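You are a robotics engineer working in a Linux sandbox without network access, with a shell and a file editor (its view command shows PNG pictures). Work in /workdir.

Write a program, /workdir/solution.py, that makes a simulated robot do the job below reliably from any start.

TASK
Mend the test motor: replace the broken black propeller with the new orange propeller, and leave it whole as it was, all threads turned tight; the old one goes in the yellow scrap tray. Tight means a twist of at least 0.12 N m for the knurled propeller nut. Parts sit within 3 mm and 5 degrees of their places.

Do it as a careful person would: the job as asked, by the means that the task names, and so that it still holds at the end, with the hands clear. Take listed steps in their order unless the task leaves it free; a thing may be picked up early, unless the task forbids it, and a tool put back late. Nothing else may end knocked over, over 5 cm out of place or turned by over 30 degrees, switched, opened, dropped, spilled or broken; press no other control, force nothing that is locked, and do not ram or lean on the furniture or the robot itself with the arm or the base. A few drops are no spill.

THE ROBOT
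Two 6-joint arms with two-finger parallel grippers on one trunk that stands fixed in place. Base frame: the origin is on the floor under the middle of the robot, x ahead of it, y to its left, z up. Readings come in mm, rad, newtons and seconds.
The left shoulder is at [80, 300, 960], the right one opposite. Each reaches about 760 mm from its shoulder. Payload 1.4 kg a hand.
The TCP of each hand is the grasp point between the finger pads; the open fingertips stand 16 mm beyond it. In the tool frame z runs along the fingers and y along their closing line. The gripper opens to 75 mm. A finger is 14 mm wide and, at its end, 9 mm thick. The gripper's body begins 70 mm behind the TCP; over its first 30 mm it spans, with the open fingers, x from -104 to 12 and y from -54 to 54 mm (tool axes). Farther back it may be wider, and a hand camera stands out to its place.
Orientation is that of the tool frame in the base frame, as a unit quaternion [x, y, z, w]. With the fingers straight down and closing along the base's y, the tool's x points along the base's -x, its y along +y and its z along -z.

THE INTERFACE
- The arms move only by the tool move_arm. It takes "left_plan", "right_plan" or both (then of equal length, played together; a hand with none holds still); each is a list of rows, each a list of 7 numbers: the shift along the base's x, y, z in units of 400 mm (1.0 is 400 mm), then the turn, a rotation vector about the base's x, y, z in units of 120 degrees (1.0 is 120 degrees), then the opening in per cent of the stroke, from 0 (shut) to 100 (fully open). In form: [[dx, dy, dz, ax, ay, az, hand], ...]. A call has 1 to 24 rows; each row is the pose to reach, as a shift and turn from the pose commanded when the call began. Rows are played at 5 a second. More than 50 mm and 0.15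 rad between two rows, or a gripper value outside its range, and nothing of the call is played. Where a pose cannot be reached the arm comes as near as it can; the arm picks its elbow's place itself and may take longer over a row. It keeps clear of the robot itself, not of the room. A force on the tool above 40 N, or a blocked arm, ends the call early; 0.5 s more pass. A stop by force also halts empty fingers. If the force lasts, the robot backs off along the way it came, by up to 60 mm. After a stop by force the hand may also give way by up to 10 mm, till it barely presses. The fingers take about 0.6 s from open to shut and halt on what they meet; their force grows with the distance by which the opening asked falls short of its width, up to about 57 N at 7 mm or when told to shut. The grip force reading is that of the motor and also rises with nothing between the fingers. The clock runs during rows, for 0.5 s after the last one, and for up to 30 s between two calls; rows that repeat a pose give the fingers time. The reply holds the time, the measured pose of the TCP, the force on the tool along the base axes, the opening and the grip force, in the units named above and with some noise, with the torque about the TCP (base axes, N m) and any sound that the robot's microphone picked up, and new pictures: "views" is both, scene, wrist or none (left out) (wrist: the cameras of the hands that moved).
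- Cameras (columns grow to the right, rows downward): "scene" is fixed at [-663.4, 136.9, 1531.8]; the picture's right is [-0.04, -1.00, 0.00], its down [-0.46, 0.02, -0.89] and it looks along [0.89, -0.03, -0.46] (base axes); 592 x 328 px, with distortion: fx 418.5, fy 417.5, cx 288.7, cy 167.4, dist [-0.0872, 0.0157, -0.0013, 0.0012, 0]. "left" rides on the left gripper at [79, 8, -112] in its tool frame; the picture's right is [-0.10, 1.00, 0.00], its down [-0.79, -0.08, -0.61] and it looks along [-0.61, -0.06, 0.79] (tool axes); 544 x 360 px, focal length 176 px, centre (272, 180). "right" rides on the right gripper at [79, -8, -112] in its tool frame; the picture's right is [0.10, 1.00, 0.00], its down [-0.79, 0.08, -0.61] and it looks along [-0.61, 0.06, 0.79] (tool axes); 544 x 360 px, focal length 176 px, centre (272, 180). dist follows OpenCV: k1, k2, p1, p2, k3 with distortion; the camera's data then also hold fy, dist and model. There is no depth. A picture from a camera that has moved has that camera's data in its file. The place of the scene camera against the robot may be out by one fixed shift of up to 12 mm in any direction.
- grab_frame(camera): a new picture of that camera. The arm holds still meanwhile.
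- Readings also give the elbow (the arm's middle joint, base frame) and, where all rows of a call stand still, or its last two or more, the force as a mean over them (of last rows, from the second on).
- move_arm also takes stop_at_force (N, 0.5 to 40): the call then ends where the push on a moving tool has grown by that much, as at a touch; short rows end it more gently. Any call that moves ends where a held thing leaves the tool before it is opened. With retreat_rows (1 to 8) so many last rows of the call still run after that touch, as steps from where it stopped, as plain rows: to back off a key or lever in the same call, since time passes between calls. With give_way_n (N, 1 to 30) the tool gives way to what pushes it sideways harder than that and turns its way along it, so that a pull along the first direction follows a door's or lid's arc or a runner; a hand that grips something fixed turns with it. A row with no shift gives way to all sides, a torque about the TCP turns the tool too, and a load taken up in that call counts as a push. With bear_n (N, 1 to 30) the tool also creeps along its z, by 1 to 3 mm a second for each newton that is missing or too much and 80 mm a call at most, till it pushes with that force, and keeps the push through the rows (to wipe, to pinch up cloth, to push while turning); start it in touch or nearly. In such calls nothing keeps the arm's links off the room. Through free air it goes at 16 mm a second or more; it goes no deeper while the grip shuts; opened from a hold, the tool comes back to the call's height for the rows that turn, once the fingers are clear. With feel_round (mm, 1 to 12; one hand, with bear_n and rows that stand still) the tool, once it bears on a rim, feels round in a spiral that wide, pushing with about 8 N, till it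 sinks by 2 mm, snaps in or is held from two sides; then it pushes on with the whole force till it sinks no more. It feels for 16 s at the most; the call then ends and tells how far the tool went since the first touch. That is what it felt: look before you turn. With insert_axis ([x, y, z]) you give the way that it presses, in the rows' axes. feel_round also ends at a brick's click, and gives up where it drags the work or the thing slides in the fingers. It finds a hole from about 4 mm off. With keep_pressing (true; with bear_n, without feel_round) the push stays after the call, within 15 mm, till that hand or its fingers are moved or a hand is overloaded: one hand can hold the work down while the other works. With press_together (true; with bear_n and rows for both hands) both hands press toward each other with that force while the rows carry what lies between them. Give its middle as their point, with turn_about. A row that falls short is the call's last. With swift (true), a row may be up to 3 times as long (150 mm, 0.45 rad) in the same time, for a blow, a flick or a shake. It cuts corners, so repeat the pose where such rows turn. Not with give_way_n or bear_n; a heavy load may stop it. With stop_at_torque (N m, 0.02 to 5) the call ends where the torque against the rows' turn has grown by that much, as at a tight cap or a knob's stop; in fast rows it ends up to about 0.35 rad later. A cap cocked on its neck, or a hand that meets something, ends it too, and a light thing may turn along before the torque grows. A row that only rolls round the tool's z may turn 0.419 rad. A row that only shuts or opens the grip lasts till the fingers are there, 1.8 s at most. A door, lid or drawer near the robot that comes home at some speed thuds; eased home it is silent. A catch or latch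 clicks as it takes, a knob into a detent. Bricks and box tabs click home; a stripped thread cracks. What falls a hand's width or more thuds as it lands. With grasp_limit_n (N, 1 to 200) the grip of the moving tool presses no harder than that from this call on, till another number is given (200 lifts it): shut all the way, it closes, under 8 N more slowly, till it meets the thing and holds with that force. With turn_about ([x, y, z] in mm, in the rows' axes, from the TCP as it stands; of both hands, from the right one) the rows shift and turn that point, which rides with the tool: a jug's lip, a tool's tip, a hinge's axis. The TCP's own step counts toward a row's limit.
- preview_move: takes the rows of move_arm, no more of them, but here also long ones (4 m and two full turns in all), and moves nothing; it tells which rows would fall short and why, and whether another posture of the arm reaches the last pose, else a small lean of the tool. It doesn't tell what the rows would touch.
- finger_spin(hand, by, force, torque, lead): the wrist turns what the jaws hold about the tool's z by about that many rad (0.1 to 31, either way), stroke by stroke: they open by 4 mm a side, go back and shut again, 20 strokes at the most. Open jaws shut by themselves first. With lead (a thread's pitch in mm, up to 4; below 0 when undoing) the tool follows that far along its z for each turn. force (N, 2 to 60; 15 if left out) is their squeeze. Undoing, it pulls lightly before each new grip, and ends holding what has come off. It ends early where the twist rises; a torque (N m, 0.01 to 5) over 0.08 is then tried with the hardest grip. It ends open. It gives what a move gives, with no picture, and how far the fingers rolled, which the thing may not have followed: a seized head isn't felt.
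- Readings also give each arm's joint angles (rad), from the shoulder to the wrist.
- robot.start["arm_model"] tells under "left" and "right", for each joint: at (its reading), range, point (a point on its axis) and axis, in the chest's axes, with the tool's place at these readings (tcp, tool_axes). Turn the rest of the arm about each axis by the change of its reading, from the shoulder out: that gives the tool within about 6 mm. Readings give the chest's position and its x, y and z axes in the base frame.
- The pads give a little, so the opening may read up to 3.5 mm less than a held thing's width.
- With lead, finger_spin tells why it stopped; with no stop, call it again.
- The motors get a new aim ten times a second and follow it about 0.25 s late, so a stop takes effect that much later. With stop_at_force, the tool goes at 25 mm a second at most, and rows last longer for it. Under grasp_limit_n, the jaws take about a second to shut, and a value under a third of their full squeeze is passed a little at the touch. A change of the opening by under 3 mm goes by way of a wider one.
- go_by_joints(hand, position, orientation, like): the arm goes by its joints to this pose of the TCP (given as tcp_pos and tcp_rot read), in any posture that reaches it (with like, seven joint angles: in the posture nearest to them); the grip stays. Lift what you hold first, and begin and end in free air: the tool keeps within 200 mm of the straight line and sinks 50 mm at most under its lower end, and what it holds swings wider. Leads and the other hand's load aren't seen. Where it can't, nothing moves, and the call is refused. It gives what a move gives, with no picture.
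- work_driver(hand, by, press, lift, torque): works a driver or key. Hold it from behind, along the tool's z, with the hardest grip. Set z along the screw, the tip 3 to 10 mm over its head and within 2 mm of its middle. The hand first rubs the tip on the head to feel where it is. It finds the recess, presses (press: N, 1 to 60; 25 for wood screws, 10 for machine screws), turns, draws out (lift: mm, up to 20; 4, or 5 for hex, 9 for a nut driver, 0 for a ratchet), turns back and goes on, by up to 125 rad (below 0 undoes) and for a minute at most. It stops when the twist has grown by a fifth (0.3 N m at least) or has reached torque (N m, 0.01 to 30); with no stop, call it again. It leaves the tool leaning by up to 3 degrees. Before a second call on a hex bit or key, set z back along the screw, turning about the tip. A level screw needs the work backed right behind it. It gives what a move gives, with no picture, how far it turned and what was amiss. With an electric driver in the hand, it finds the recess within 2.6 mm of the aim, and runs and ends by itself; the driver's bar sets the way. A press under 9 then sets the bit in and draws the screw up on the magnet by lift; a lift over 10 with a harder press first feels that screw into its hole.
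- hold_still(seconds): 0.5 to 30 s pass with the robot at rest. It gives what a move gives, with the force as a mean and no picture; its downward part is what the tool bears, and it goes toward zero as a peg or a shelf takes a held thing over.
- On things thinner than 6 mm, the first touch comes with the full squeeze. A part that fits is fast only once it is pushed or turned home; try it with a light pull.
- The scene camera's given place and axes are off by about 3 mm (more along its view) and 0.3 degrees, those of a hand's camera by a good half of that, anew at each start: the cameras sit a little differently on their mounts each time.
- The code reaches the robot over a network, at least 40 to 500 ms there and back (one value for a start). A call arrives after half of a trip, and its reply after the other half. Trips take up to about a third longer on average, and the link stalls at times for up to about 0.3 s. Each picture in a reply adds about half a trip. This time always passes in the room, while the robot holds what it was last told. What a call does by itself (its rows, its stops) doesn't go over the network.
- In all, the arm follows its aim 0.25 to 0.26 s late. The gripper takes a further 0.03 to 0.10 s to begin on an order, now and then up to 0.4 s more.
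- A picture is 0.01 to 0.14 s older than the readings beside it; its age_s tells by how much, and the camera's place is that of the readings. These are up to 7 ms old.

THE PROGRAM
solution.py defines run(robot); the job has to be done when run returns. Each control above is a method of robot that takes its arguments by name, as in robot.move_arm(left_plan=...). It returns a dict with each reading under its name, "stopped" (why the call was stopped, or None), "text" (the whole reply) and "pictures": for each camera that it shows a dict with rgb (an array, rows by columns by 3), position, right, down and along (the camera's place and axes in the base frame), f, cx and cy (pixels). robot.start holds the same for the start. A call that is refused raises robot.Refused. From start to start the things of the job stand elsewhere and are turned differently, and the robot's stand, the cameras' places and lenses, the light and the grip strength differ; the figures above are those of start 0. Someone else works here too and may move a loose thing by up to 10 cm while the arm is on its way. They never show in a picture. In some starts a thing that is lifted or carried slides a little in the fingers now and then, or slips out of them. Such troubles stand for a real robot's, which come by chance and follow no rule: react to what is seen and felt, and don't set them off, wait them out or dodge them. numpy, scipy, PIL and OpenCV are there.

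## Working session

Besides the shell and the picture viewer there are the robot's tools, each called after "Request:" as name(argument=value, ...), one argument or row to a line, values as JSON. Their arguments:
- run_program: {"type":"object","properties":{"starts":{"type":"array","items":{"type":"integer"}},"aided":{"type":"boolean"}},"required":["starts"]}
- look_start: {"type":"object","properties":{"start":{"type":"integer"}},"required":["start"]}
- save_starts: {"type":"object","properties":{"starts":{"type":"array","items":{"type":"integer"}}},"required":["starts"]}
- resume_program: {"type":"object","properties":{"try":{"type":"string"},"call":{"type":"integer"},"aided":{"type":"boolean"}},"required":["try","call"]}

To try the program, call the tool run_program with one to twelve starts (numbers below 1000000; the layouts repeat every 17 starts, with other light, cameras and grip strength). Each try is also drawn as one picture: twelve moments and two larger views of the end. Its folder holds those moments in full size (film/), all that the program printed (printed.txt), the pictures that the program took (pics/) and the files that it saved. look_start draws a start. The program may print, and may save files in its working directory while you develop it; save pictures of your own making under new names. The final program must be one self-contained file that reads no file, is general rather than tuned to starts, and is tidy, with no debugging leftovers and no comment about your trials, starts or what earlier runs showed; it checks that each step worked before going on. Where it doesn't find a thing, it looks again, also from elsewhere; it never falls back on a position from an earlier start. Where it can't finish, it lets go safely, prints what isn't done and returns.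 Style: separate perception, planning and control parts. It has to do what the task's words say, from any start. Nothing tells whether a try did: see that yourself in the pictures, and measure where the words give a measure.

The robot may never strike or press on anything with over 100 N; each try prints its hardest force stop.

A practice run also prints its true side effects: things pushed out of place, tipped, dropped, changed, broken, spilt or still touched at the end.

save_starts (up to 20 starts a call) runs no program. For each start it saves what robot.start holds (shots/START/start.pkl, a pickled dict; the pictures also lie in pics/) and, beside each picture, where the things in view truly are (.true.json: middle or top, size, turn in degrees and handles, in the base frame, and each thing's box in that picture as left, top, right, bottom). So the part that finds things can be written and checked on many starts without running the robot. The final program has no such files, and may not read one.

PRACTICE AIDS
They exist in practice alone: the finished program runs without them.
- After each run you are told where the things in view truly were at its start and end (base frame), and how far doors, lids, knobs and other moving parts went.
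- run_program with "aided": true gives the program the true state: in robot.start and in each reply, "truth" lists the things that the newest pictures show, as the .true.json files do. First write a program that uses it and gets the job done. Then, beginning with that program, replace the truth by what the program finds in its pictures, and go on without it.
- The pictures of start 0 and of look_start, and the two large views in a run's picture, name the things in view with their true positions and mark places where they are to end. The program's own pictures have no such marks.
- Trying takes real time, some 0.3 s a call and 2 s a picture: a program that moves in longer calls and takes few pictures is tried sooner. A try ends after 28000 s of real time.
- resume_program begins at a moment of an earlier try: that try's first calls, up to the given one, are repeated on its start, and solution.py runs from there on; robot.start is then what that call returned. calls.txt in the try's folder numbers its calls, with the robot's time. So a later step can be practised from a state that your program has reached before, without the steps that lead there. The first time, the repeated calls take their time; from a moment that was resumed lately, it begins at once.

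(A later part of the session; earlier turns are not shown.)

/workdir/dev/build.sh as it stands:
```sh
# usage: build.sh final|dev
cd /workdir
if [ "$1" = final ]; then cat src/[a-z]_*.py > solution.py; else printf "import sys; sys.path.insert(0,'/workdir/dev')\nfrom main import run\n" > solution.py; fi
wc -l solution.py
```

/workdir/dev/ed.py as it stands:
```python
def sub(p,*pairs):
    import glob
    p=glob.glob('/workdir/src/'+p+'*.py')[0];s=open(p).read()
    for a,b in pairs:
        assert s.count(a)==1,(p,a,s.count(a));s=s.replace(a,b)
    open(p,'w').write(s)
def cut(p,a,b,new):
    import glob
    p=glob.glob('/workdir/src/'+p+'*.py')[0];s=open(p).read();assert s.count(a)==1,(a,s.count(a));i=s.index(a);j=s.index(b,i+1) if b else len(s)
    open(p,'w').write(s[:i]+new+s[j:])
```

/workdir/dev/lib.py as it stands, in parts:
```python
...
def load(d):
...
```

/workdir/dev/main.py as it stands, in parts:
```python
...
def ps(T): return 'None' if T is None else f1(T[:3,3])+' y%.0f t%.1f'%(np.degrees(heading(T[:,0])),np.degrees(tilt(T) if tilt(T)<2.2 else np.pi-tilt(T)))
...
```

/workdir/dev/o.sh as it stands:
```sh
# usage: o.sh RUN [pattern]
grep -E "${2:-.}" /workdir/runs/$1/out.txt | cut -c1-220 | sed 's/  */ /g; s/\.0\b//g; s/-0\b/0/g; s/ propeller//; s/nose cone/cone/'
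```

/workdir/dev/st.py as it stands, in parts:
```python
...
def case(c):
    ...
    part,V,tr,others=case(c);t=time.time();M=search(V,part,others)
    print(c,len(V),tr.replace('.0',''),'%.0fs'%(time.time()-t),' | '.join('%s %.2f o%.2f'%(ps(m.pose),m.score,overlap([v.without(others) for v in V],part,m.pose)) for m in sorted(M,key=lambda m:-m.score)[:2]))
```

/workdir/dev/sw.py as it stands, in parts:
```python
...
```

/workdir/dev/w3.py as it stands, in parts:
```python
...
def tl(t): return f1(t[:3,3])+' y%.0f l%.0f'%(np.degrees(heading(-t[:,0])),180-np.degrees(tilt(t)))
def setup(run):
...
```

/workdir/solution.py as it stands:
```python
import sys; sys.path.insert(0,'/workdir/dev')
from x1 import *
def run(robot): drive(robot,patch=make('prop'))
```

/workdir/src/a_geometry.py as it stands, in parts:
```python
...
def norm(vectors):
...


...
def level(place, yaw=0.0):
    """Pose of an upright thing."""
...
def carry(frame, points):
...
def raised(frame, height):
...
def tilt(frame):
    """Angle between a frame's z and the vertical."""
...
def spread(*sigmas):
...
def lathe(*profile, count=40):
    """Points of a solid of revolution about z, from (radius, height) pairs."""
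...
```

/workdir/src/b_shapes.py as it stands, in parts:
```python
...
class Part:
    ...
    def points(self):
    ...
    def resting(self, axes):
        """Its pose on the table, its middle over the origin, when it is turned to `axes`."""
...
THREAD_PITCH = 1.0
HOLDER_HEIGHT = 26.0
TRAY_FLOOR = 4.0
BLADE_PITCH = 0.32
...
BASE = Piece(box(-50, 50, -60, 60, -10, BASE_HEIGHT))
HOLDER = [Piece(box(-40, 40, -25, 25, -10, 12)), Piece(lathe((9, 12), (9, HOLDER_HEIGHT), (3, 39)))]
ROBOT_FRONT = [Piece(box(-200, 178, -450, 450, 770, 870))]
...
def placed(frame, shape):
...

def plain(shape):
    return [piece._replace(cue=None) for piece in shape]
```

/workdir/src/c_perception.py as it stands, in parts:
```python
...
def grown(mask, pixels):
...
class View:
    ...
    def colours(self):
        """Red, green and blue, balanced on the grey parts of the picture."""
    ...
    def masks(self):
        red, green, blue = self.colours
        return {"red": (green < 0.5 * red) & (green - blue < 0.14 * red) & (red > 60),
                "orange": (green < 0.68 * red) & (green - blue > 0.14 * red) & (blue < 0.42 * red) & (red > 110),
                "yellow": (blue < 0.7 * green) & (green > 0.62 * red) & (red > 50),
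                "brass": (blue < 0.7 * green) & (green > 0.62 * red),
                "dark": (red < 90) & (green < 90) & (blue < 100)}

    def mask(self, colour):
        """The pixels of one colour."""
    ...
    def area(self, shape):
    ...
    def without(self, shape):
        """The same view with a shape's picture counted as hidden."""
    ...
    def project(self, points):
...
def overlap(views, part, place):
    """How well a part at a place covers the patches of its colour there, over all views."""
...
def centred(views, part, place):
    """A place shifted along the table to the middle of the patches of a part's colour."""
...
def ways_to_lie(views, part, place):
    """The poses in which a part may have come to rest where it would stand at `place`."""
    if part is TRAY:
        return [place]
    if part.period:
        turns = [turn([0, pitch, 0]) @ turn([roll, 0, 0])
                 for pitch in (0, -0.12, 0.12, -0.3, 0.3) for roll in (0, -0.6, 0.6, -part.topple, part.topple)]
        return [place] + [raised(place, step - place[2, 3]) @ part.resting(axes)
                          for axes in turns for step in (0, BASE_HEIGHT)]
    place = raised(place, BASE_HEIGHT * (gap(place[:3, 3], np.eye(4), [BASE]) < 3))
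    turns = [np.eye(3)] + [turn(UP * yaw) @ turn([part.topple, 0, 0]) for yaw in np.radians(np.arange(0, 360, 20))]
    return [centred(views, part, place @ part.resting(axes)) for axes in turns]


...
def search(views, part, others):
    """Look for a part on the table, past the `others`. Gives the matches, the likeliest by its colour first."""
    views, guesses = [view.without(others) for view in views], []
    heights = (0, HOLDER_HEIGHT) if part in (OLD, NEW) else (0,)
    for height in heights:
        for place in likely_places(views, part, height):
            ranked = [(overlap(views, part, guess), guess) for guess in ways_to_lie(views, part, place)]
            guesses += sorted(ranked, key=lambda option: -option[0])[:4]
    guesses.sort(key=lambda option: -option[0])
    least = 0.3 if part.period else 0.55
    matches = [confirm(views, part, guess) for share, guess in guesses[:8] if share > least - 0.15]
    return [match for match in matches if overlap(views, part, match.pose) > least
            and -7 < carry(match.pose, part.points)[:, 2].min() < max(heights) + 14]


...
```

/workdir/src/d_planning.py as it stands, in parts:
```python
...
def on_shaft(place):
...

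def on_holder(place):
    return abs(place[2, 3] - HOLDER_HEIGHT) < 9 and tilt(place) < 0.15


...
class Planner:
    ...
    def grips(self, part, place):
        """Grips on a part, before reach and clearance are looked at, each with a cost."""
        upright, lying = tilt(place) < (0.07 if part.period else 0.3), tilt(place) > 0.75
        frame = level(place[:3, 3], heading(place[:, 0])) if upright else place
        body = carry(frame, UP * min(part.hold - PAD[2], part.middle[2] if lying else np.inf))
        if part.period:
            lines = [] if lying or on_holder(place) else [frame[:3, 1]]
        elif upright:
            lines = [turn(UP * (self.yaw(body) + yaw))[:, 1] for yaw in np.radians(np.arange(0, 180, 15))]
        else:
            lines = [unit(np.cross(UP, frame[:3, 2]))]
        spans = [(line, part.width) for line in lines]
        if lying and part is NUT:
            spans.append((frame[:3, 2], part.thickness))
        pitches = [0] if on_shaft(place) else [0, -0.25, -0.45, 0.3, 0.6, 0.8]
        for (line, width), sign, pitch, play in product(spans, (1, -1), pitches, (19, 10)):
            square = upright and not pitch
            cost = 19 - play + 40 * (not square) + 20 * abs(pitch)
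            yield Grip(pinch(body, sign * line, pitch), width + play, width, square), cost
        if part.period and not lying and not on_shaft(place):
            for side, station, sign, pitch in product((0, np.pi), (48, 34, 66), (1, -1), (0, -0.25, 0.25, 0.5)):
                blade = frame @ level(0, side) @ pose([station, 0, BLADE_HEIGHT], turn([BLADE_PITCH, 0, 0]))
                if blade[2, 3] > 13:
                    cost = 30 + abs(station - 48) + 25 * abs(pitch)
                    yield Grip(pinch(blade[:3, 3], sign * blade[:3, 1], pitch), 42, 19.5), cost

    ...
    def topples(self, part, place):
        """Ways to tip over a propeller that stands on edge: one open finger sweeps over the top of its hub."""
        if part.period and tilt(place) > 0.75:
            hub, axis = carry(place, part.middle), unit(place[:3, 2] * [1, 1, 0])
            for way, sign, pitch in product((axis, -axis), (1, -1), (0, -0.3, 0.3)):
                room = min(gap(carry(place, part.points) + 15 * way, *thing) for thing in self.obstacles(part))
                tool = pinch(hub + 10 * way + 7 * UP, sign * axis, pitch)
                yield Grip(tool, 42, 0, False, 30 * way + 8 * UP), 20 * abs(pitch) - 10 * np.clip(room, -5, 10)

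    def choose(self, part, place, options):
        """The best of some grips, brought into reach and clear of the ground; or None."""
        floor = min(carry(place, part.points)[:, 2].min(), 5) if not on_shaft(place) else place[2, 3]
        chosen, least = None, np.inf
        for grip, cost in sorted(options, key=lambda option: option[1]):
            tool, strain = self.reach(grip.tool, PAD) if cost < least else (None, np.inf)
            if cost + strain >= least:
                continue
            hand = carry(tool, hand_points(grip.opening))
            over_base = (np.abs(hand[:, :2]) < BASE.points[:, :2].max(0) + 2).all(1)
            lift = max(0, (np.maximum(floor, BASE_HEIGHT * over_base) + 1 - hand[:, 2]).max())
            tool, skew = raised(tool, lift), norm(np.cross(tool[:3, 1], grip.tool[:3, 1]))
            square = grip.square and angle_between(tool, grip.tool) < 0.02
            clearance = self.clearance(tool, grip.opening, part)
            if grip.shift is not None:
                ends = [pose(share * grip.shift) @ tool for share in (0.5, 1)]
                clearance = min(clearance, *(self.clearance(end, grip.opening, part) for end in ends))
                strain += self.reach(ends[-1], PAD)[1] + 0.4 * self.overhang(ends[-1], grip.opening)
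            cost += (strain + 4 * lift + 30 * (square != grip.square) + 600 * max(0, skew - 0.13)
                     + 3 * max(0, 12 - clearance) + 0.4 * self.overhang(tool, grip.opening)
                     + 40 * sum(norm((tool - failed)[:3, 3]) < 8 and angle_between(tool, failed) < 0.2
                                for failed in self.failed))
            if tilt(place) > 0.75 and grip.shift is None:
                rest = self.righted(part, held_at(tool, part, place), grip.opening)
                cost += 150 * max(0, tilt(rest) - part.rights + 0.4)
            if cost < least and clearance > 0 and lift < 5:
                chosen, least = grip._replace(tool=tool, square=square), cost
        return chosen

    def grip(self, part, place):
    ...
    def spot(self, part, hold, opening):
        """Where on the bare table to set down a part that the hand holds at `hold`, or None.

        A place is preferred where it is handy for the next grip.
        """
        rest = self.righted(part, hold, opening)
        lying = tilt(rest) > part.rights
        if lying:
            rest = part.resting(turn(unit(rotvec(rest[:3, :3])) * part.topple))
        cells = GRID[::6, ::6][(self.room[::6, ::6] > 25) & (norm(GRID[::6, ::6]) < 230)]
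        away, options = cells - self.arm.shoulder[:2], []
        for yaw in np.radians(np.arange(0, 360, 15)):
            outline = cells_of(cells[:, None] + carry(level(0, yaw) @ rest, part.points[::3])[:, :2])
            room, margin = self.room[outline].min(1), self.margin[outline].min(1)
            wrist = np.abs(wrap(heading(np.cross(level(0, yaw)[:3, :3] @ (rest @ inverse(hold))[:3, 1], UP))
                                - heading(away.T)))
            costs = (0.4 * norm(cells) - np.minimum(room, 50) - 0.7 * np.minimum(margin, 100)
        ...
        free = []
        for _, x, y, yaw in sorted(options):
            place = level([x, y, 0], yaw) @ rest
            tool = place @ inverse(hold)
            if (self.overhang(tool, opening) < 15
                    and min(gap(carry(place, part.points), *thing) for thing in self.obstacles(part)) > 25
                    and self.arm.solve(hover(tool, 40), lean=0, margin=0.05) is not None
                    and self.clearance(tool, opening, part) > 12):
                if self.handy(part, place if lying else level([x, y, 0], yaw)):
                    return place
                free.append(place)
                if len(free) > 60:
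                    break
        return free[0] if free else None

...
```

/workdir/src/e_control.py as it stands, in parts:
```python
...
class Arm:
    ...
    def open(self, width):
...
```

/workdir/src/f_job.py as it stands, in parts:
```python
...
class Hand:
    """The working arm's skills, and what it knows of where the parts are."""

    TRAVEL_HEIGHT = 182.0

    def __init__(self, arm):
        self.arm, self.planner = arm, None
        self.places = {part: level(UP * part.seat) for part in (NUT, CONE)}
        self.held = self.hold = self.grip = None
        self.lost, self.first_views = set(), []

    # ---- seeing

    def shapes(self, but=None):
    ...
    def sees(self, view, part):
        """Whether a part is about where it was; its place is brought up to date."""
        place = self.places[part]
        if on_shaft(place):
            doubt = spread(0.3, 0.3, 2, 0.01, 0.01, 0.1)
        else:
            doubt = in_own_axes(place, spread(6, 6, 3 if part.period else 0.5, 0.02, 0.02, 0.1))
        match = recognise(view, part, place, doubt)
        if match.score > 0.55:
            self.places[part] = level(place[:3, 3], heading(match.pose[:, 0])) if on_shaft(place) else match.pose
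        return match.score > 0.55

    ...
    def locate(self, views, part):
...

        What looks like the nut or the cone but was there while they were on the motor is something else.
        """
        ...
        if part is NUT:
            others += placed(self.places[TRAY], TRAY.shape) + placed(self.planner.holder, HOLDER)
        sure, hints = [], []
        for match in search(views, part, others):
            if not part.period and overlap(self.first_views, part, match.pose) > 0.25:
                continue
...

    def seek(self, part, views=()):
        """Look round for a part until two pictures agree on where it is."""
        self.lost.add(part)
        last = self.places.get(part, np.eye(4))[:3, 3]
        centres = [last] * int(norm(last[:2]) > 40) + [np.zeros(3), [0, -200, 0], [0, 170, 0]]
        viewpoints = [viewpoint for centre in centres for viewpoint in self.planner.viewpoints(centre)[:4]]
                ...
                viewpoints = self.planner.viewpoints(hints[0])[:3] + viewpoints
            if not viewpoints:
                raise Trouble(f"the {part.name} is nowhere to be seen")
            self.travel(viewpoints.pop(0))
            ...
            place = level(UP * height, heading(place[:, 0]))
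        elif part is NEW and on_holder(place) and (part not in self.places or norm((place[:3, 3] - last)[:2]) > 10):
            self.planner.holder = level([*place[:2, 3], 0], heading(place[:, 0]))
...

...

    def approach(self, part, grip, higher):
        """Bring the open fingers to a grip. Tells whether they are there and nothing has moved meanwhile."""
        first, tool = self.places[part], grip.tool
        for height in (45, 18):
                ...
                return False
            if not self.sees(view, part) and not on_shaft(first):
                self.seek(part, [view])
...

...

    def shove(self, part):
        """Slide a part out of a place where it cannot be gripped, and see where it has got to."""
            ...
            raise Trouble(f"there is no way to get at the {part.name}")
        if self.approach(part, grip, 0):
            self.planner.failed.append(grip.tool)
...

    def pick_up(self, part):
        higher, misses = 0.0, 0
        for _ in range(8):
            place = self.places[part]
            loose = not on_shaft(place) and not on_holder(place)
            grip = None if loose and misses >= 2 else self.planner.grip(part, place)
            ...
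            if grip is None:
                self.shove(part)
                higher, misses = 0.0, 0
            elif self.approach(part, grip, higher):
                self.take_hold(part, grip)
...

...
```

```bash
cd /workdir/dev; cat > e5.py <<'E'
from ed import *
sub('f',('''    TRAVEL_HEIGHT = 182.0
''','''    TRAVEL_HEIGHT = 182.0
    MOST_SEARCHES = 16
'''),
("self.lost, self.first_views = set(), []","self.lost, self.first_views, self.searches = set(), [], 0"),
("spread(6, 6, 3 if part.period else 0.5, 0.02, 0.02, 0.1)","spread(6, 6, 3 if part.period and not lying(place) else 0.5, 0.02, 0.02, 0.1)"),
('''        What looks like the nut or the cone but was there while they were on the motor is something else.''',
'''        What looks like a part but was already there while that part was on the motor is something else.'''),
("if not part.period and overlap(self.first_views, part, match.pose) > 0.25:","if part not in (NEW, TRAY) and overlap(self.first_views, part, match.pose) > 0.27:"),
('''        self.lost.add(part)
        last = self''','''        self.lost.add(part)
        self.searches += 1
        last = self'''),
("            if not viewpoints:\n","            if not viewpoints or self.searches > self.MOST_SEARCHES:\n"),
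('''        elif part is NEW and on_holder(place)''','''        elif part.period and lying(place):
            place = raised(place, ground(carry(place, part.middle)) - carry(place, part.points)[:, 2].min())
        elif part is NEW and on_holder(place)'''),
('''    def approach(self, part, grip, higher):
        """Bring the open fingers to a grip. Tells whether they are there and nothing has moved meanwhile."""
''','''    def approach(self, part, grip, certain, higher=0.0):
        """Bring the open fingers to a grip. Tells whether they are there and nothing has moved meanwhile.

        Unless its place is `certain`, the part is looked for anew if it cannot be made out on the way.
        """
'''),
("if not self.sees(view, part) and not on_shaft(first):","if not self.sees(view, part) and not certain:"),
("def shove(self, part):","def shove(self, part, certain):"),
("if self.approach(part, grip, 0):","if self.approach(part, grip, certain):"),
('''        higher, misses = 0.0, 0
        for _ in range(8):
            place = self.places[part]
''','''        higher, misses, former = 0.0, 0, None
        for _ in range(8):
            place = self.places[part]
            middle = carry(place, part.middle)
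            certain, former = on_shaft(place) or (former is not None and norm(middle - former) < 6), middle
'''),
("self.shove(part)\n","self.shove(part, certain)\n"),
("self.approach(part, grip, higher)","self.approach(part, grip, certain, higher)"))
sub('b',('''def plain(shape):''','''def ground(point):
    """The height of the table or of the stand's base under a point."""
    return BASE_HEIGHT * (np.abs(point[..., :2]) < BASE.points[:, :2].max(0) + 2).all(-1)


def plain(shape):'''))
sub('c',("place = raised(place, BASE_HEIGHT * (gap(place[:3, 3], np.eye(4), [BASE]) < 3))","place = raised(place, ground(place[:3, 3]))"))
sub('d',('''            over_base = (np.abs(hand[:, :2]) < BASE.points[:, :2].max(0) + 2).all(1)
''',''),("np.maximum(floor, BASE_HEIGHT * over_base)","np.maximum(floor, ground(hand))"),
('''def on_holder(place):''','''def lying(place):
    return tilt(place) > 0.75


def on_holder(place):'''),
("upright, lying = tilt(place) < (0.07 if part.period else 0.3), tilt(place) > 0.75","upright = tilt(place) < (0.07 if part.period else 0.3)"),
("part.middle[2] if lying else np.inf","part.middle[2] if lying(place) else np.inf"),
("[] if lying or on_holder(place)","[] if lying(place) or on_holder(place)"),
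("if lying and part is NUT","if lying(place) and part is NUT"),
("if part.period and not lying and not on_shaft","if part.period and not lying(place) and not on_shaft"),
("if part.period and tilt(place) > 0.75:","if part.period and lying(place):"),
("if tilt(place) > 0.75 and grip.shift is None","if lying(place) and grip.shift is None"),
('''        lying = tilt(rest) > part.rights
        if lying:
''','''        rises = tilt(rest) < part.rights
        if not rises:
'''),
("place if lying else level([x, y, 0], yaw)","level([x, y, 0], yaw) if rises else place"))
E
python e5.py; grep -n "lying" ../src/*.py | grep -v "lying(place)"; sh build.sh dev; python -c "import core"
```

```text
2 solution.py
```

Request:
run_program(
  starts=[117,118,105,106,107,108,109,110],
)

```text
start 117: the program ran to its end; ended at 1061 s after 516 calls; force stops 0; side effects: none; picture: runs/039_start117/film.png
truly, at the start (base frame, mm): orange propeller middle [439.0, -284.0, 771.0], turned -93.0 degrees; red nose cone middle [400.0, -160.0, 871.0], turned -90.0 degrees; broken black propeller middle [400.0, -150.0, 843.0], turned -90.0 degrees; scrap tray top [450.0, 50.0, 744.0], turned -90.0 degrees; propeller holder middle [439.0, -284.0, 759.0], turned -93.0 degrees; yellow servo middle [505.0, -440.0, 763.0], turned -93.0 degrees; green servo middle [505.0, -500.0, 763.0], turned -88.0 degrees; yellow scrap tray middle [450.0, 50.0, 755.0], turned -90.0 degrees; plywood deck middle [375.0, -570.0, 781.0], turned -90.0 degrees; red servo middle [505.0, -560.0, 763.0], turned -86.0 degrees; horn holder middle [590.0, -500.0, 748.0], turned -90.0 degrees; white servo horn middle [590.0, -555.0, 757.0], turned -90.0 degrees; propeller leaflet middle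 [707.0, -92.0, 873.0], turned -90.0 degrees; black clamp strap middle [545.0, -660.0, 747.0], turned -87.0 degrees; radio deck leaflet middle [734.0, -570.0, 873.0], turned -90.0 degrees
truly, at the end (base frame, mm): orange propeller middle [400.0, -159.0, 843.0], turned -89.0 degrees; red nose cone middle [400.0, -160.0, 871.0], turned -90.0 degrees; broken black propeller middle [431.0, 49.0, 749.0], turned -179.0 degrees; scrap tray top [450.0, 50.0, 744.0], turned -90.0 degrees; propeller holder middle [439.0, -283.0, 759.0], turned -93.0 degrees; yellow servo middle [505.0, -440.0, 763.0], turned -93.0 degrees; yellow scrap tray middle [450.0, 50.0, 755.0], turned -90.0 degrees; green servo middle [505.0, -500.0, 763.0], turned -88.0 degrees; plywood deck middle [375.0, -570.0, 781.0], turned -90.0 degrees; red servo middle [505.0, -560.0, 763.0], turned -86.0 degrees; white servo horn middle [590.0, -500.0, 757.0], turned -90.0 degrees; horn holder middle [590.0, -500.0, 748.0], turned -90.0 degrees; white servo horn middle [590.0, -555.0, 757.0], turned -90.0 degrees; propeller leaflet middle [707.0, -92.0, 873.0], turned -90.0 degrees

start 118: the program ran to its end; ended at 1067 s after 528 calls; force stops 0; side effects: none; picture: runs/039_start118/film.png
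truly, at the start (base frame, mm): orange propeller middle [544.0, -213.0, 771.0], turned -105.0 degrees; red nose cone middle [450.0, -160.0, 871.0], turned -90.0 degrees; broken black propeller middle [450.0, -150.0, 843.0], turned -90.0 degrees; scrap tray top [500.0, 50.0, 744.0], turned -90.0 degrees; propeller holder middle [544.0, -213.0, 759.0], turned -105.0 degrees; yellow servo middle [555.0, -440.0, 763.0], turned -93.0 degrees; green servo middle [555.0, -500.0, 763.0], turned -88.0 degrees; plywood deck middle [425.0, -570.0, 781.0], turned -90.0 degrees; yellow scrap tray middle [500.0, 50.0, 755.0], turned -90.0 degrees; red servo middle [555.0, -560.0, 763.0], turned -86.0 degrees; horn holder middle [640.0, -500.0, 748.0], turned -90.0 degrees; white servo horn middle [640.0, -555.0, 757.0], turned -90.0 degrees; black clamp strap middle [595.0, -660.0, 747.0], turned -87.0 degrees; propeller leaflet middle [772.0, -85.0, 873.0], turned -92.0 degrees
truly, at the end (base frame, mm): orange propeller middle [451.0, -160.0, 843.0], turned 91.0 degrees; red nose cone middle [450.0, -160.0, 871.0], turned 138.0 degrees; broken black propeller middle [483.0, 51.0, 749.0], turned -176.0 degrees; scrap tray top [500.0, 50.0, 744.0], turned -90.0 degrees; propeller holder middle [544.0, -213.0, 759.0], turned -105.0 degrees; yellow servo middle [555.0, -440.0, 763.0], turned -93.0 degrees; yellow scrap tray middle [500.0, 50.0, 755.0], turned -90.0 degrees; plywood deck middle [425.0, -570.0, 781.0], turned -90.0 degrees; green servo middle [555.0, -500.0, 763.0], turned -88.0 degrees; red servo middle [555.0, -560.0, 763.0], turned -86.0 degrees; horn holder middle [640.0, -500.0, 748.0], turned -90.0 degrees

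start 105: the program ran to its end; ended at 1011 s after 507 calls; force stops 0; side effects: none; picture: runs/039_start105/film.png
truly, at the start (base frame, mm): orange propeller middle [584.0, -156.0, 771.0], turned -68.0 degrees; red nose cone middle [450.0, -160.0, 871.0], turned -90.0 degrees; broken black propeller middle [450.0, -150.0, 843.0], turned -90.0 degrees; scrap tray top [500.0, 50.0, 744.0], turned -90.0 degrees; yellow servo middle [555.0, -440.0, 763.0], turned -93.0 degrees; propeller holder middle [584.0, -156.0, 759.0], turned -68.0 degrees; green servo middle [555.0, -500.0, 763.0], turned -88.0 degrees; plywood deck middle [425.0, -570.0, 781.0], turned -90.0 degrees; yellow scrap tray middle [500.0, 50.0, 755.0], turned -90.0 degrees; red servo middle [555.0, -560.0, 763.0], turned -86.0 degrees; horn holder middle [640.0, -500.0, 748.0], turned -90.0 degrees; white servo horn middle [640.0, -555.0, 757.0], turned -90.0 degrees; propeller leaflet middle [777.0, -97.0, 873.0], turned -88.0 degrees; black clamp strap middle [595.0, -660.0, 747.0], turned -87.0 degrees
truly, at the end (base frame, mm): orange propeller middle [450.0, -160.0, 843.0], turned 90.0 degrees; red nose cone middle [450.0, -160.0, 871.0], turned -91.0 degrees; broken black propeller middle [482.0, 48.0, 749.0], turned -179.0 degrees; scrap tray top [501.0, 48.0, 744.0], turned -90.0 degrees; yellow scrap tray middle [501.0, 48.0, 755.0], turned -90.0 degrees; yellow servo middle [555.0, -440.0, 763.0], turned -93.0 degrees; plywood deck middle [425.0, -570.0, 781.0], turned -90.0 degrees; green servo middle [555.0, -500.0, 763.0], turned -88.0 degrees; propeller holder middle [583.0, -156.0, 759.0], turned -68.0 degrees; red servo middle [555.0, -560.0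, 763.0], turned -86.0 degrees; horn holder middle [640.0, -500.0, 748.0], turned -90.0 degrees

start 106: the program ran to its end; ended at 998 s after 531 calls; force stops 0; side effects: none; picture: runs/039_start106/film.png
truly, at the start (base frame, mm): orange propeller middle [536.0, -23.0, 771.0], turned -103.0 degrees; red nose cone middle [400.0, 40.0, 871.0], turned -90.0 degrees; broken black propeller middle [400.0, 50.0, 843.0], turned -90.0 degrees; scrap tray top [450.0, 250.0, 744.0], turned -90.0 degrees; plywood deck middle [375.0, -370.0, 781.0], turned -90.0 degrees; yellow scrap tray middle [450.0, 250.0, 755.0], turned -90.0 degrees; green servo middle [505.0, -300.0, 763.0], turned -88.0 degrees; red servo middle [505.0, -360.0, 763.0], turned -86.0 degrees; yellow servo middle [505.0, -240.0, 763.0], turned -93.0 degrees; white servo horn middle [590.0, -300.0, 757.0], turned -90.0 degrees; white servo horn middle [590.0, -355.0, 757.0], turned -90.0 degrees; white servo horn middle [590.0, -245.0, 757.0], turned -90.0 degrees; horn holder middle [590.0, -300.0, 748.0], turned -90.0 degrees; black clamp strap middle [545.0, -460.0, 747.0], turned -87.0 degrees; grey receiver middle [410.0, -545.0, 752.0], turned -94.0 degrees; blue radio battery middle [340.0, -545.0, 752.0], turned -85.0 degrees
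truly, at the end (base frame, mm): orange propeller middle [400.0, 40.0, 843.0], turned 90.0 degrees; red nose cone middle [400.0, 40.0, 871.0], turned -91.0 degrees; broken black propeller middle [450.0, 250.0, 749.0], turned 0.0 degrees; scrap tray top [450.0, 250.0, 744.0], turned -90.0 degrees; plywood deck middle [375.0, -370.0, 781.0], turned -90.0 degrees; green servo middle [505.0, -300.0, 763.0], turned -88.0 degrees; red servo middle [505.0, -360.0, 763.0], turned -86.0 degrees; yellow servo middle [505.0, -240.0, 763.0], turned -93.0 degrees; white servo horn middle [590.0, -300.0, 757.0], turned -90.0 degrees; yellow scrap tray middle [450.0, 250.0, 755.0], turned -90.0 degrees; white servo horn middle [590.0, -355.0, 757.0], turned -90.0 degrees; white servo horn middle [590.0, -245.0, 757.0], turned -90.0 degrees; horn holder middle [590.0, -300.0, 748.0], turned -90.0 degrees; black clamp strap middle [545.0, -460.0, 747.0], turned -87.0 degrees; grey receiver middle [410.0, -545.0, 752.0], turned -94.0 degrees; blue radio battery middle [340.0, -545.0, 752.0], turned -85.0 degrees

start 107: the program ran to its end; ended at 1048 s after 540 calls; force stops 0; side effects: none; picture: runs/039_start107/film.png
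truly, at the start (base frame, mm): orange propeller middle [602.0, -167.0, 771.0], turned -74.0 degrees; red nose cone middle [450.0, -110.0, 871.0], turned -90.0 degrees; broken black propeller middle [450.0, -100.0, 843.0], turned -90.0 degrees; scrap tray top [500.0, 100.0, 744.0], turned -90.0 degrees; yellow servo middle [555.0, -390.0, 763.0], turned -93.0 degrees; green servo middle [555.0, -450.0, 763.0], turned -88.0 degrees; plywood deck middle [425.0, -520.0, 781.0], turned -90.0 degrees; yellow scrap tray middle [500.0, 100.0, 755.0], turned -90.0 degrees; propeller holder middle [602.0, -167.0, 759.0], turned -74.0 degrees; red servo middle [555.0, -510.0, 763.0], turned -86.0 degrees; white servo horn middle [640.0, -395.0, 757.0], turned -90.0 degrees; horn holder middle [640.0, -450.0, 748.0], turned -90.0 degrees; black clamp strap middle [595.0, -610.0, 747.0], turned -87.0 degrees; blue radio battery middle [390.0, -695.0, 752.0], turned -85.0 degrees; grey receiver middle [460.0, -695.0, 752.0], turned -94.0 degrees; radio deck leaflet middle [784.0, -520.0, 873.0], turned -90.0 degrees
truly, at the end (base frame, mm): orange propeller middle [450.0, -110.0, 843.0], turned -90.0 degrees; red nose cone middle [450.0, -110.0, 871.0], turned -87.0 degrees; broken black propeller middle [484.0, 94.0, 749.0], turned -178.0 degrees; scrap tray top [500.0, 100.0, 744.0], turned -90.0 degrees; yellow scrap tray middle [500.0, 100.0, 755.0], turned -90.0 degrees; yellow servo middle [555.0, -390.0, 763.0], turned -93.0 degrees; plywood deck middle [425.0, -520.0, 781.0], turned -90.0 degrees; green servo middle [555.0, -450.0, 763.0], turned -88.0 degrees; red servo middle [555.0, -510.0, 763.0], turned -86.0 degrees; propeller holder middle [602.0, -167.0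, 759.0], turned -74.0 degrees; white servo horn middle [640.0, -395.0, 757.0], turned -90.0 degrees; horn holder middle [640.0, -450.0, 748.0], turned -90.0 degrees

start 108: the program ran to its end; ended at 692 s after 247 calls; force stops 0; side effects: none; picture: runs/039_start108/film.png
truly, at the start (base frame, mm): orange propeller middle [465.0, 208.0, 771.0], turned -78.0 degrees; red nose cone middle [361.0, 205.0, 871.0], turned -45.0 degrees; broken black propeller middle [354.0, 212.0, 843.0], turned -45.0 degrees; propeller holder middle [465.0, 208.0, 759.0], turned -78.0 degrees; propeller leaflet middle [535.0, 461.0, 873.0], turned -45.0 degrees; yellow scrap tray middle [247.0, 389.0, 755.0], turned -45.0 degrees; plywood deck middle [633.0, -103.0, 781.0], turned -45.0 degrees; yellow servo middle [633.0, 81.0, 763.0], turned -48.0 degrees; white servo horn middle [696.0, 138.0, 757.0], turned -45.0 degrees; blue radio battery middle [732.0, -251.0, 752.0], turned -40.0 degrees; green servo middle [675.0, 39.0, 763.0], turned -43.0 degrees; white servo horn middle [735.0, 99.0, 757.0], turned -45.0 degrees; horn holder middle [735.0, 99.0, 748.0], turned -45.0 degrees; grey receiver middle [781.0, -202.0, 752.0], turned -49.0 degrees
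truly, at the end (base frame, mm): orange propeller middle [465.0, 208.0, 771.0], turned -78.0 degrees; knurled propeller nut middle [426.0, 215.0, 757.0], turned 20.0 degrees; broken black propeller middle [354.0, 212.0, 843.0], turned -45.0 degrees; yellow scrap tray middle [247.0, 389.0, 755.0], turned -45.0 degrees; propeller holder middle [466.0, 208.0, 759.0], turned -79.0 degrees; propeller leaflet middle [535.0, 461.0, 873.0], turned -45.0 degrees; plywood deck middle [633.0, -103.0, 781.0], turned -45.0 degrees; blue radio battery middle [732.0, -251.0, 752.0], turned -40.0 degrees; yellow servo middle [633.0, 81.0, 763.0], turned -48.0 degrees; grey receiver middle [781.0, -202.0, 752.0], turned -49.0 degrees

start 109: the program ran to its end; ended at 1032 s after 527 calls; force stops 0; side effects: none; picture: runs/039_start109/film.png
truly, at the start (base frame, mm): orange propeller middle [483.0, -231.0, 771.0], turned -99.0 degrees; red nose cone middle [400.0, -110.0, 871.0], turned -90.0 degrees; broken black propeller middle [400.0, -100.0, 843.0], turned -90.0 degrees; scrap tray top [450.0, 100.0, 744.0], turned -90.0 degrees; propeller holder middle [483.0, -231.0, 759.0], turned -99.0 degrees; yellow servo middle [505.0, -390.0, 763.0], turned -93.0 degrees; green servo middle [505.0, -450.0, 763.0], turned -88.0 degrees; white servo horn middle [590.0, -395.0, 757.0], turned -90.0 degrees; yellow scrap tray middle [450.0, 100.0, 755.0], turned -90.0 degrees; plywood deck middle [375.0, -520.0, 781.0], turned -90.0 degrees; red servo middle [505.0, -510.0, 763.0], turned -86.0 degrees; horn holder middle [590.0, -450.0, 748.0], turned -90.0 degrees; white servo horn middle [590.0, -505.0, 757.0], turned -90.0 degrees; black clamp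 strap middle [545.0, -610.0, 747.0], turned -87.0 degrees; propeller leaflet middle [709.0, -52.0, 873.0], turned -88.0 degrees; radio deck leaflet middle [734.0, -520.0, 873.0], turned -90.0 degrees
truly, at the end (base frame, mm): orange propeller middle [400.0, -110.0, 843.0], turned 90.0 degrees; red nose cone middle [400.0, -110.0, 871.0], turned -90.0 degrees; broken black propeller middle [428.0, 95.0, 749.0], turned -177.0 degrees; scrap tray top [450.0, 100.0, 744.0], turned -90.0 degrees; yellow scrap tray middle [450.0, 100.0, 755.0], turned -90.0 degrees; propeller holder middle [488.0, -229.0, 759.0], turned -100.0 degrees; yellow servo middle [505.0, -390.0, 763.0], turned -93.0 degrees; green servo middle [505.0, -450.0, 763.0], turned -88.0 degrees; plywood deck middle [375.0, -520.0, 781.0], turned -90.0 degrees; white servo horn middle [590.0, -395.0, 757.0], turned -90.0 degrees; red servo middle [505.0, -510.0, 763.0], turned -86.0 degrees; horn holder middle [590.0, -450.0, 748.0], turned -90.0 degrees; black clamp strap middle [545.0, -610.0, 747.0], turned -87.0 degrees

start 110: the program ran to its end; ended at 1068 s after 513 calls; force stops 0; side effects: none; picture: runs/039_start110/film.png
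truly, at the start (base frame, mm): orange propeller middle [501.0, -16.0, 771.0], turned -102.0 degrees; red nose cone middle [400.0, -60.0, 871.0], turned -90.0 degrees; broken black propeller middle [400.0, -50.0, 843.0], turned -90.0 degrees; scrap tray top [450.0, 150.0, 744.0], turned -90.0 degrees; yellow servo middle [505.0, -340.0, 763.0], turned -93.0 degrees; green servo middle [505.0, -400.0, 763.0], turned -88.0 degrees; plywood deck middle [375.0, -470.0, 781.0], turned -90.0 degrees; yellow scrap tray middle [450.0, 150.0, 755.0], turned -90.0 degrees; red servo middle [505.0, -460.0, 763.0], turned -86.0 degrees; white servo horn middle [590.0, -345.0, 757.0], turned -90.0 degrees; white servo horn middle [590.0, -400.0, 757.0], turned -90.0 degrees; horn holder middle [590.0, -400.0, 748.0], turned -90.0 degrees; black clamp strap middle [545.0, -560.0, 747.0], turned -87.0 degrees; propeller holder middle [501.0, -16.0, 759.0], turned -102.0 degrees; grey receiver middle [410.0, -645.0, 752.0], turned -94.0 degrees; radio deck leaflet middle [734.0, -470.0, 873.0], turned -90.0 degrees
truly, at the end (base frame, mm): orange propeller middle [399.0, -60.0, 843.0], turned -90.0 degrees; red nose cone middle [400.0, -60.0, 871.0], turned -89.0 degrees; broken black propeller middle [433.0, 147.0, 749.0], turned 176.0 degrees; scrap tray top [450.0, 150.0, 744.0], turned -90.0 degrees; yellow scrap tray middle [450.0, 150.0, 755.0], turned -90.0 degrees; yellow servo middle [505.0, -340.0, 763.0], turned -93.0 degrees; plywood deck middle [375.0, -470.0, 781.0], turned -90.0 degrees; green servo middle [505.0, -400.0, 763.0], turned -88.0 degrees; red servo middle [505.0, -460.0, 763.0], turned -86.0 degrees; white servo horn middle [590.0, -345.0, 757.0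], turned -90.0 degrees; white servo horn middle [590.0, -400.0, 757.0], turned -90.0 degrees; horn holder middle [590.0, -400.0, 748.0], turned -90.0 degrees; propeller holder middle [500.0, -17.0, 759.0], turned -102.0 degrees; black clamp strap middle [545.0, -560.0, 747.0], turned -87.0 degrees; blue radio battery middle [340.0, -645.0, 752.0], turned -85.0 degrees; grey receiver middle [410.0, -645.0, 752.0], turned -94.0 degrees
```

```bash
cd /workdir; cat > dev/s.sh <<'E'
# usage: s.sh PREFIX : unusual events per start
for d in /workdir/runs/$1_start*; do echo "== ${d##*/} $(tail -1 $d/out.txt | tr -s ' ') pushes $(grep -c push $d/out.txt)"; sh /workdir/dev/o.sh ${d##*/} | grep -E "Mishap|MISS|FOUND|settle False|NOT|shove|FAILED|Error|thud|crack" | tail -n +3 | head -${2:-8} | cut -c1-110; done
E
sh dev/s.sh 039
```

```text
== 039_start105  507 1011 END pushes 8
== 039_start106  531 998 END pushes 10
== 039_start107  540 1048 END pushes 9
== 039_start108  247 692 END pushes 0
Mishap: the arm was stopped (stopped in row 10 (left hand): the held thing left the tool; the commanded pose i
Mishap: the nut is nowhere to be seen.
Mishap: the nut is nowhere to be seen.
Mishap: the nut is nowhere to be seen.
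 227 607 FAILED
Mishap: the nut is nowhere to be seen.
== 039_start109  527 1032 END pushes 8
== 039_start110  513 1068 END pushes 8
== 039_start117  516 1061 END pushes 8
== 039_start118  528 1067 END pushes 9
Mishap: the arm was stopped (stopped in row 1 (right hand): the held thing left the tool; the commanded pose i
 43 107 FOUND cone [-34 -140.2 0.7] y1 t0.4 1 2 views 1.00
```

```bash
cd /workdir/dev; sh o.sh 039_start108 | grep -v screw | sed -n '8,16p' | cut -c1-120; ls ../runs/039_start108 | grep search | tr '\n' ' '; cat > p7.py <<'E'
from st import *
part,V,tr,others=case(sys.argv[1]);c=np.array(eval(sys.argv[2]),float);ims=[]
for v in V:
    p=np.round(v.project(c)).astype(int);im=cv2.copyMakeBorder(v.rgb,60,60,60,60,0);p=np.clip(p,0,[543,359])
    m=cv2.copyMakeBorder((v.mask(part.colour)*255).astype(np.uint8),60,60,60,60,0)
    ims.append(np.vstack([cv2.resize(x[p[1]:p[1]+120,p[0]:p[0]+120],None,fx=2,fy=2) for x in (im,np.dstack([m]*3))]))
cv2.imwrite('m.png',np.hstack(ims)[...,::-1])
E
```

```text
 28 77 heard: pop
 30 79 hold [0.4 0.2 21] d [0.2 0.2 0.1 0.3 0.3 0] at [0.3 0.9 155.6] y0 t0.2 
 30 79 spot cone [80 104 0.4] y45 t0
 33 86 hold [0.1 0.3 21] d [0.1 0.2 0.1 0.2 0.4 0] at [77 103.8 34.8] y45 t0.5 
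 41 98 sees cone [79.6 105.2 0] y45 t0 
 41 98 STEP 2 take off the nut
Mishap: the arm was stopped (stopped in row 10 (left hand): the held thing left the tool; the commanded pose is now the 
 186 448 (no stand)
Mishap: the nut is nowhere to be seen.
search_174.pkl search_176.pkl search_178.pkl search_180.pkl search_184.pkl search_186.pkl search_188.pkl search_193.pkl search_195.pkl search_197.pkl search_199.pkl search_202.pkl search_204.pkl search_206.pkl search_211.pkl search_213.pkl search_216.pkl search_219.pkl search_222.pkl search_225.pkl search_227.pkl search_232.pkl search_234.pkl search_236.pkl search_238.pkl search_241.pkl search_243.pkl search_245.pkl 
```

```bash
cd /workdir/dev; python p7.py 039_108:184 "[53,-39,17]"
```

```text
(no output)
```

View /workdir/dev/m.png

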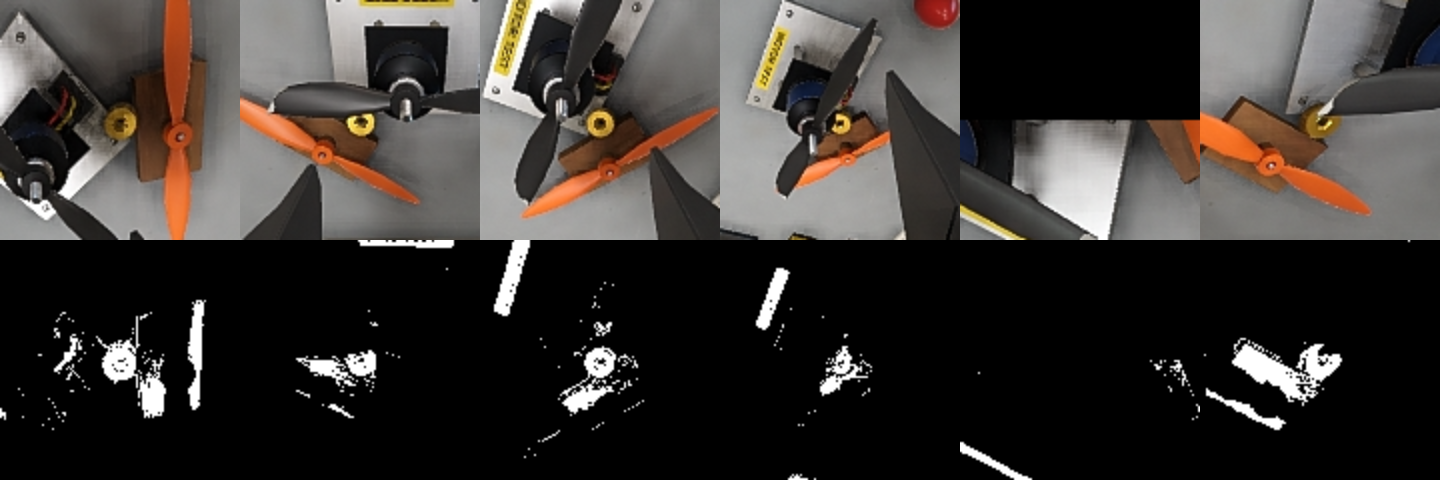

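```bash
cd /workdir/dev; cat > p8.py <<'E'
from st import *
import re
cases=[]
for f in sorted(glob.glob('../runs/0*/search_*.pkl')):
    r=f.split('/')[2]
    if not r.startswith(('032','033','034','035','039')): continue
    try: name,V,tr,last,*o=pickle.load(open(f,'rb'))
    except Exception: continue
    if name=='nut': cases.append((r.replace('_start','_'),int(f.split('_')[-1][:-4]),len(V),tr))
import itertools
for r,g in itertools.groupby(sorted(cases),key=lambda c:c[0]):
    g=list(g);seen={}
    for c in g: seen.setdefault(c[3],[]).append(c[1])
    print(r,{k[6:].replace('.0',''):(v[:4]) for k,v in seen.items()})
E
python p8.py
```

```text
033_62 {'[134 -47 5] y-38 t90': [179]}
033_63 {'[0 0 115] y81 t0': [182]}
034_79 {'': [222, 224, 226, 228], '[-379 -260 -740] y-102 t0': [279, 305, 331, 347]}
034_80 {'': [204, 206, 208, 210]}
034_85 {'[-53 -166.2 5] y-83 t90': [203, 207, 209, 211], '': [205, 280, 282, 284], '[-96.2 -80.6 0] y-142 t180': [245]}
035_102 {'[-79.2 86.3 0] y-203 t0': [185]}
035_88 {'[99 -118 0] y174 t0': [209], '[129 -84 0] y-36 t0': [272], '[101 -151 0] y109 t0': [326], '[63 -139 0] y27 t0': [381], '[108 -192 0] y6 t0': [389, 392]}
039_108 {'': [174, 176, 178, 180]}
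```

```bash
cd /workdir/dev; cat > p9.py <<'E'
from st import *
C={'033_62:179':(134,-47,11),'034_85:211':(-53,-166,11),'034_85:245':(-96,-81,6),'035_102:185':(-79,86,6),'035_88:209':(99,-118,6),'035_88:272':(129,-84,6),'035_88:381':(63,-139,6),'039_108:184':(53,-39,17)}
rules={'old':lambda r,g,b:(b<.7*g)&(g>.62*r),'a':lambda r,g,b:(b<.7*g)&(g>.62*r)&(g-b>.33*r),'b':lambda r,g,b:(b<.7*g)&(g>.68*r),'c':lambda r,g,b:(b<.7*g)&(g>.62*r)&(1.5*g-b>.85*r),'d':lambda r,g,b:(b<.7*g)&(g>.62*r)&(1.5*g-b>.75*r)}
for c,p in C.items():
    part,V,tr,others=case(c);N=[];W=[]
    for v in V:
        a=v.area([Piece(lathe((9,-5),(9,5))+p)])&~v.hidden&~v.area(others[:12]);N.append(v.colours[:,a])
        if len(others)>12 and hasattr(others[-2],'points'): a=v.area([others[-2]])&~v.hidden&~grown(v.area([Piece(lathe((13,-7),(13,7))+p)]),2);W.append(v.colours[:,a])
    N=np.hstack(N);W=np.hstack(W) if W else np.ones((3,1))
    print(c,N.shape[1],' '.join('%s %.2f/%.2f'%(k,f(*N).mean(),f(*W).mean()) for k,f in rules.items()))
E
python p9.py
```

```text
033_62:179 366 old 0.84/0.00 a 0.76/0.00 b 0.84/0.00 c 0.43/0.00 d 0.76/0.00
034_85:211 520 old 0.69/0.34 a 0.62/0.00 b 0.68/0.13 c 0.38/0.00 d 0.62/0.00
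034_85:245 415 old 0.96/0.20 a 0.92/0.06 b 0.95/0.11 c 0.69/0.06 d 0.92/0.06
035_102:185 600 old 1.00/0.23 a 1.00/0.00 b 0.98/0.02 c 0.92/0.00 d 0.99/0.00
035_88:209 289 old 0.99/0.49 a 0.99/0.00 b 0.98/0.36 c 0.85/0.00 d 0.98/0.00
035_88:272 327 old 0.99/0.49 a 0.97/0.00 b 0.98/0.37 c 0.79/0.00 d 0.97/0.00
035_88:381 285 old 1.00/0.48 a 0.99/0.00 b 1.00/0.34 c 0.81/0.00 d 0.99/0.00
039_108:184 601 old 0.82/0.24 a 0.79/0.00 b 0.75/0.04 c 0.58/0.00 d 0.79/0.00
```

```bash
cd /workdir/dev; cat > e6.py <<'E'
from ed import *
sub('c',('''"brass": (blue < 0.7 * green) & (green > 0.62 * red),''','''"brass": (green - blue > 0.32 * red) & (green > 0.62 * red) & (green < 1.1 * red),'''),
('''    place = raised(place, ground(place[:3, 3]))
''',''),
('''    return [centred(views, part, place @ part.resting(axes)) for axes in turns]''',
'''    return [centred(views, part, raised(place, step) @ part.resting(axes))
            for axes in turns for step in (ground(place[:3, 3]), HOLDER_FOOT)]'''),
("< max(heights) + 14]","< max(heights) + HOLDER_FOOT + 6]"))
sub('b',("HOLDER_HEIGHT = 26.0\n","HOLDER_FOOT = 12.0\nHOLDER_HEIGHT = 26.0\n"),
("HOLDER = [Piece(box(-40, 40, -25, 25, -10, 12)), Piece(lathe((9, 12), (9, HOLDER_HEIGHT), (3, 39)))]",
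"HOLDER = [Piece(box(-40, 40, -25, 25, -10, HOLDER_FOOT)), Piece(lathe((9, HOLDER_FOOT), (9, HOLDER_HEIGHT), (3, 39)))]"))
sub('f',(" + placed(self.planner.holder, HOLDER)\n","\n"))
E
python e6.py; cat > st3.py <<'E'
from st import *
for c in sys.argv[1:]:
    part,V,tr,others=case(c);t=time.time()
    if len(others)>12 and len(others[-1].points)==120: others=others[:-2]
    M=search(V,part,others)
    print(c,len(V),tr.replace('.0',''),'%.0fs'%(time.time()-t),' | '.join('%s %.2f o%.2f'%(ps(m.pose),m.score,overlap([v.without(others) for v in V],part,m.pose)) for m in sorted(M,key=lambda m:-m.score)[:2]))
E
python st3.py 039_108:174 039_108:176 039_108:178 039_108:184 033_62:179 034_85:211 034_85:245 035_102:185 035_88:209 035_88:272 035_88:381 035_88:392 034_80:210
```

```text
039_108:174 2  3s [50.6 -37.6 11.8] y-1 t0.4 0.00 o0.74 | [56.9 -43.0 23.1] y-125 t88.8 0.00 o0.71
039_108:176 3  5s [50.5 -37.7 11.7] y-2 t0.4 0.00 o0.74 | [52.5 -45.1 21.1] y20 t89.2 0.00 o0.69
039_108:178 4  5s [50.5 -37.7 11.6] y-1 t0.4 0.00 o0.74 | [52.6 -45.0 22.5] y20 t89.8 0.00 o0.69
039_108:184 6  7s [52.2 -39.1 11.5] y-3 t1.2 0.76 o0.74 | [49.1 -33.4 21.6] y-173 t89.0 0.76 o0.62
033_62:179 2  TRUE [134 -47 5] y-38 t90 2s [129.4 -51.9 12.0] y148 t87.7 0.00 o0.75 | [129.4 -51.6 11.3] y-36 t87.4 0.00 o0.75
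034_85:211 6  TRUE [-53 -166.2 5] y-83 t90 8s 
034_85:245 2  TRUE [-96.2 -80.6 0] y-142 t180 3s [-95.9 -81.9 -0.3] y2 t0.7 0.80 o0.78 | [92.4 -275.6 23.4] y-3 t89.4 0.00 o0.61
035_102:185 2  TRUE [-79.2 86.3 0] y-203 t0 3s [-77.7 85.6 -0.7] y0 t0.9 0.86 o0.86 | [-77.8 93.2 6.8] y0 t85.5 0.55 o0.83
035_88:209 2  TRUE [99 -118 0] y174 t0 2s [99.3 -118.6 1.7] y3 t0.1 1.00 o0.84 | [100.9 -124.5 12.0] y-157 t90.0 0.70 o0.76
035_88:272 2  TRUE [129 -84 0] y-36 t0 2s [130.5 -85.0 -1.7] y2 t0.1 0.96 o0.87 | [130.1 -91.1 9.8] y3 t89.9 0.58 o0.74
035_88:381 2  TRUE [63 -139 0] y27 t0 2s [63.5 -139.8 1.5] y3 t0.9 1.00 o0.87 | [63.1 -146.1 11.5] y-1 t89.3 0.70 o0.75
035_88:392 3  TRUE [108 -192 0] y6 t0 4s [108.9 -192.6 0.7] y2 t0.5 0.86 o0.79 | [109.0 -195.5 12.0] y26 t88.4 0.50 o0.74
034_80:210 5  7s 
```

```bash
cd /workdir/dev; python st3.py 034_85:203 034_85:207 034_85:209; python p7.py 034_85:211 "[-53,-166,11]"; cat > w6.py <<'E'
from w3 import *
h,P=setup('../runs/024_start23');h.places[CONE]=level([80,105,0]);p=h.places[NUT]=level([52.2,-39.1,11.5]);print(ps(P.holder));t=time.time();g=P.grip(NUT,p);print(g and (tl(g.tool),g.square,g.opening),time.time()-t)
E
python w6.py
```

```text
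034_85:203 2  TRUE [-53 -166.2 5] y-83 t90 3s 
034_85:207 4  TRUE [-53 -166.2 5] y-83 t90 5s 
034_85:209 5  TRUE [-53 -166.2 5] y-83 t90 6s 
[75.7 -71.4 0.0] y-123 t0.0
('[52.2 -39.1 31.0] y-28 l0', np.True_, 42.0) 1.7140436172485352
```

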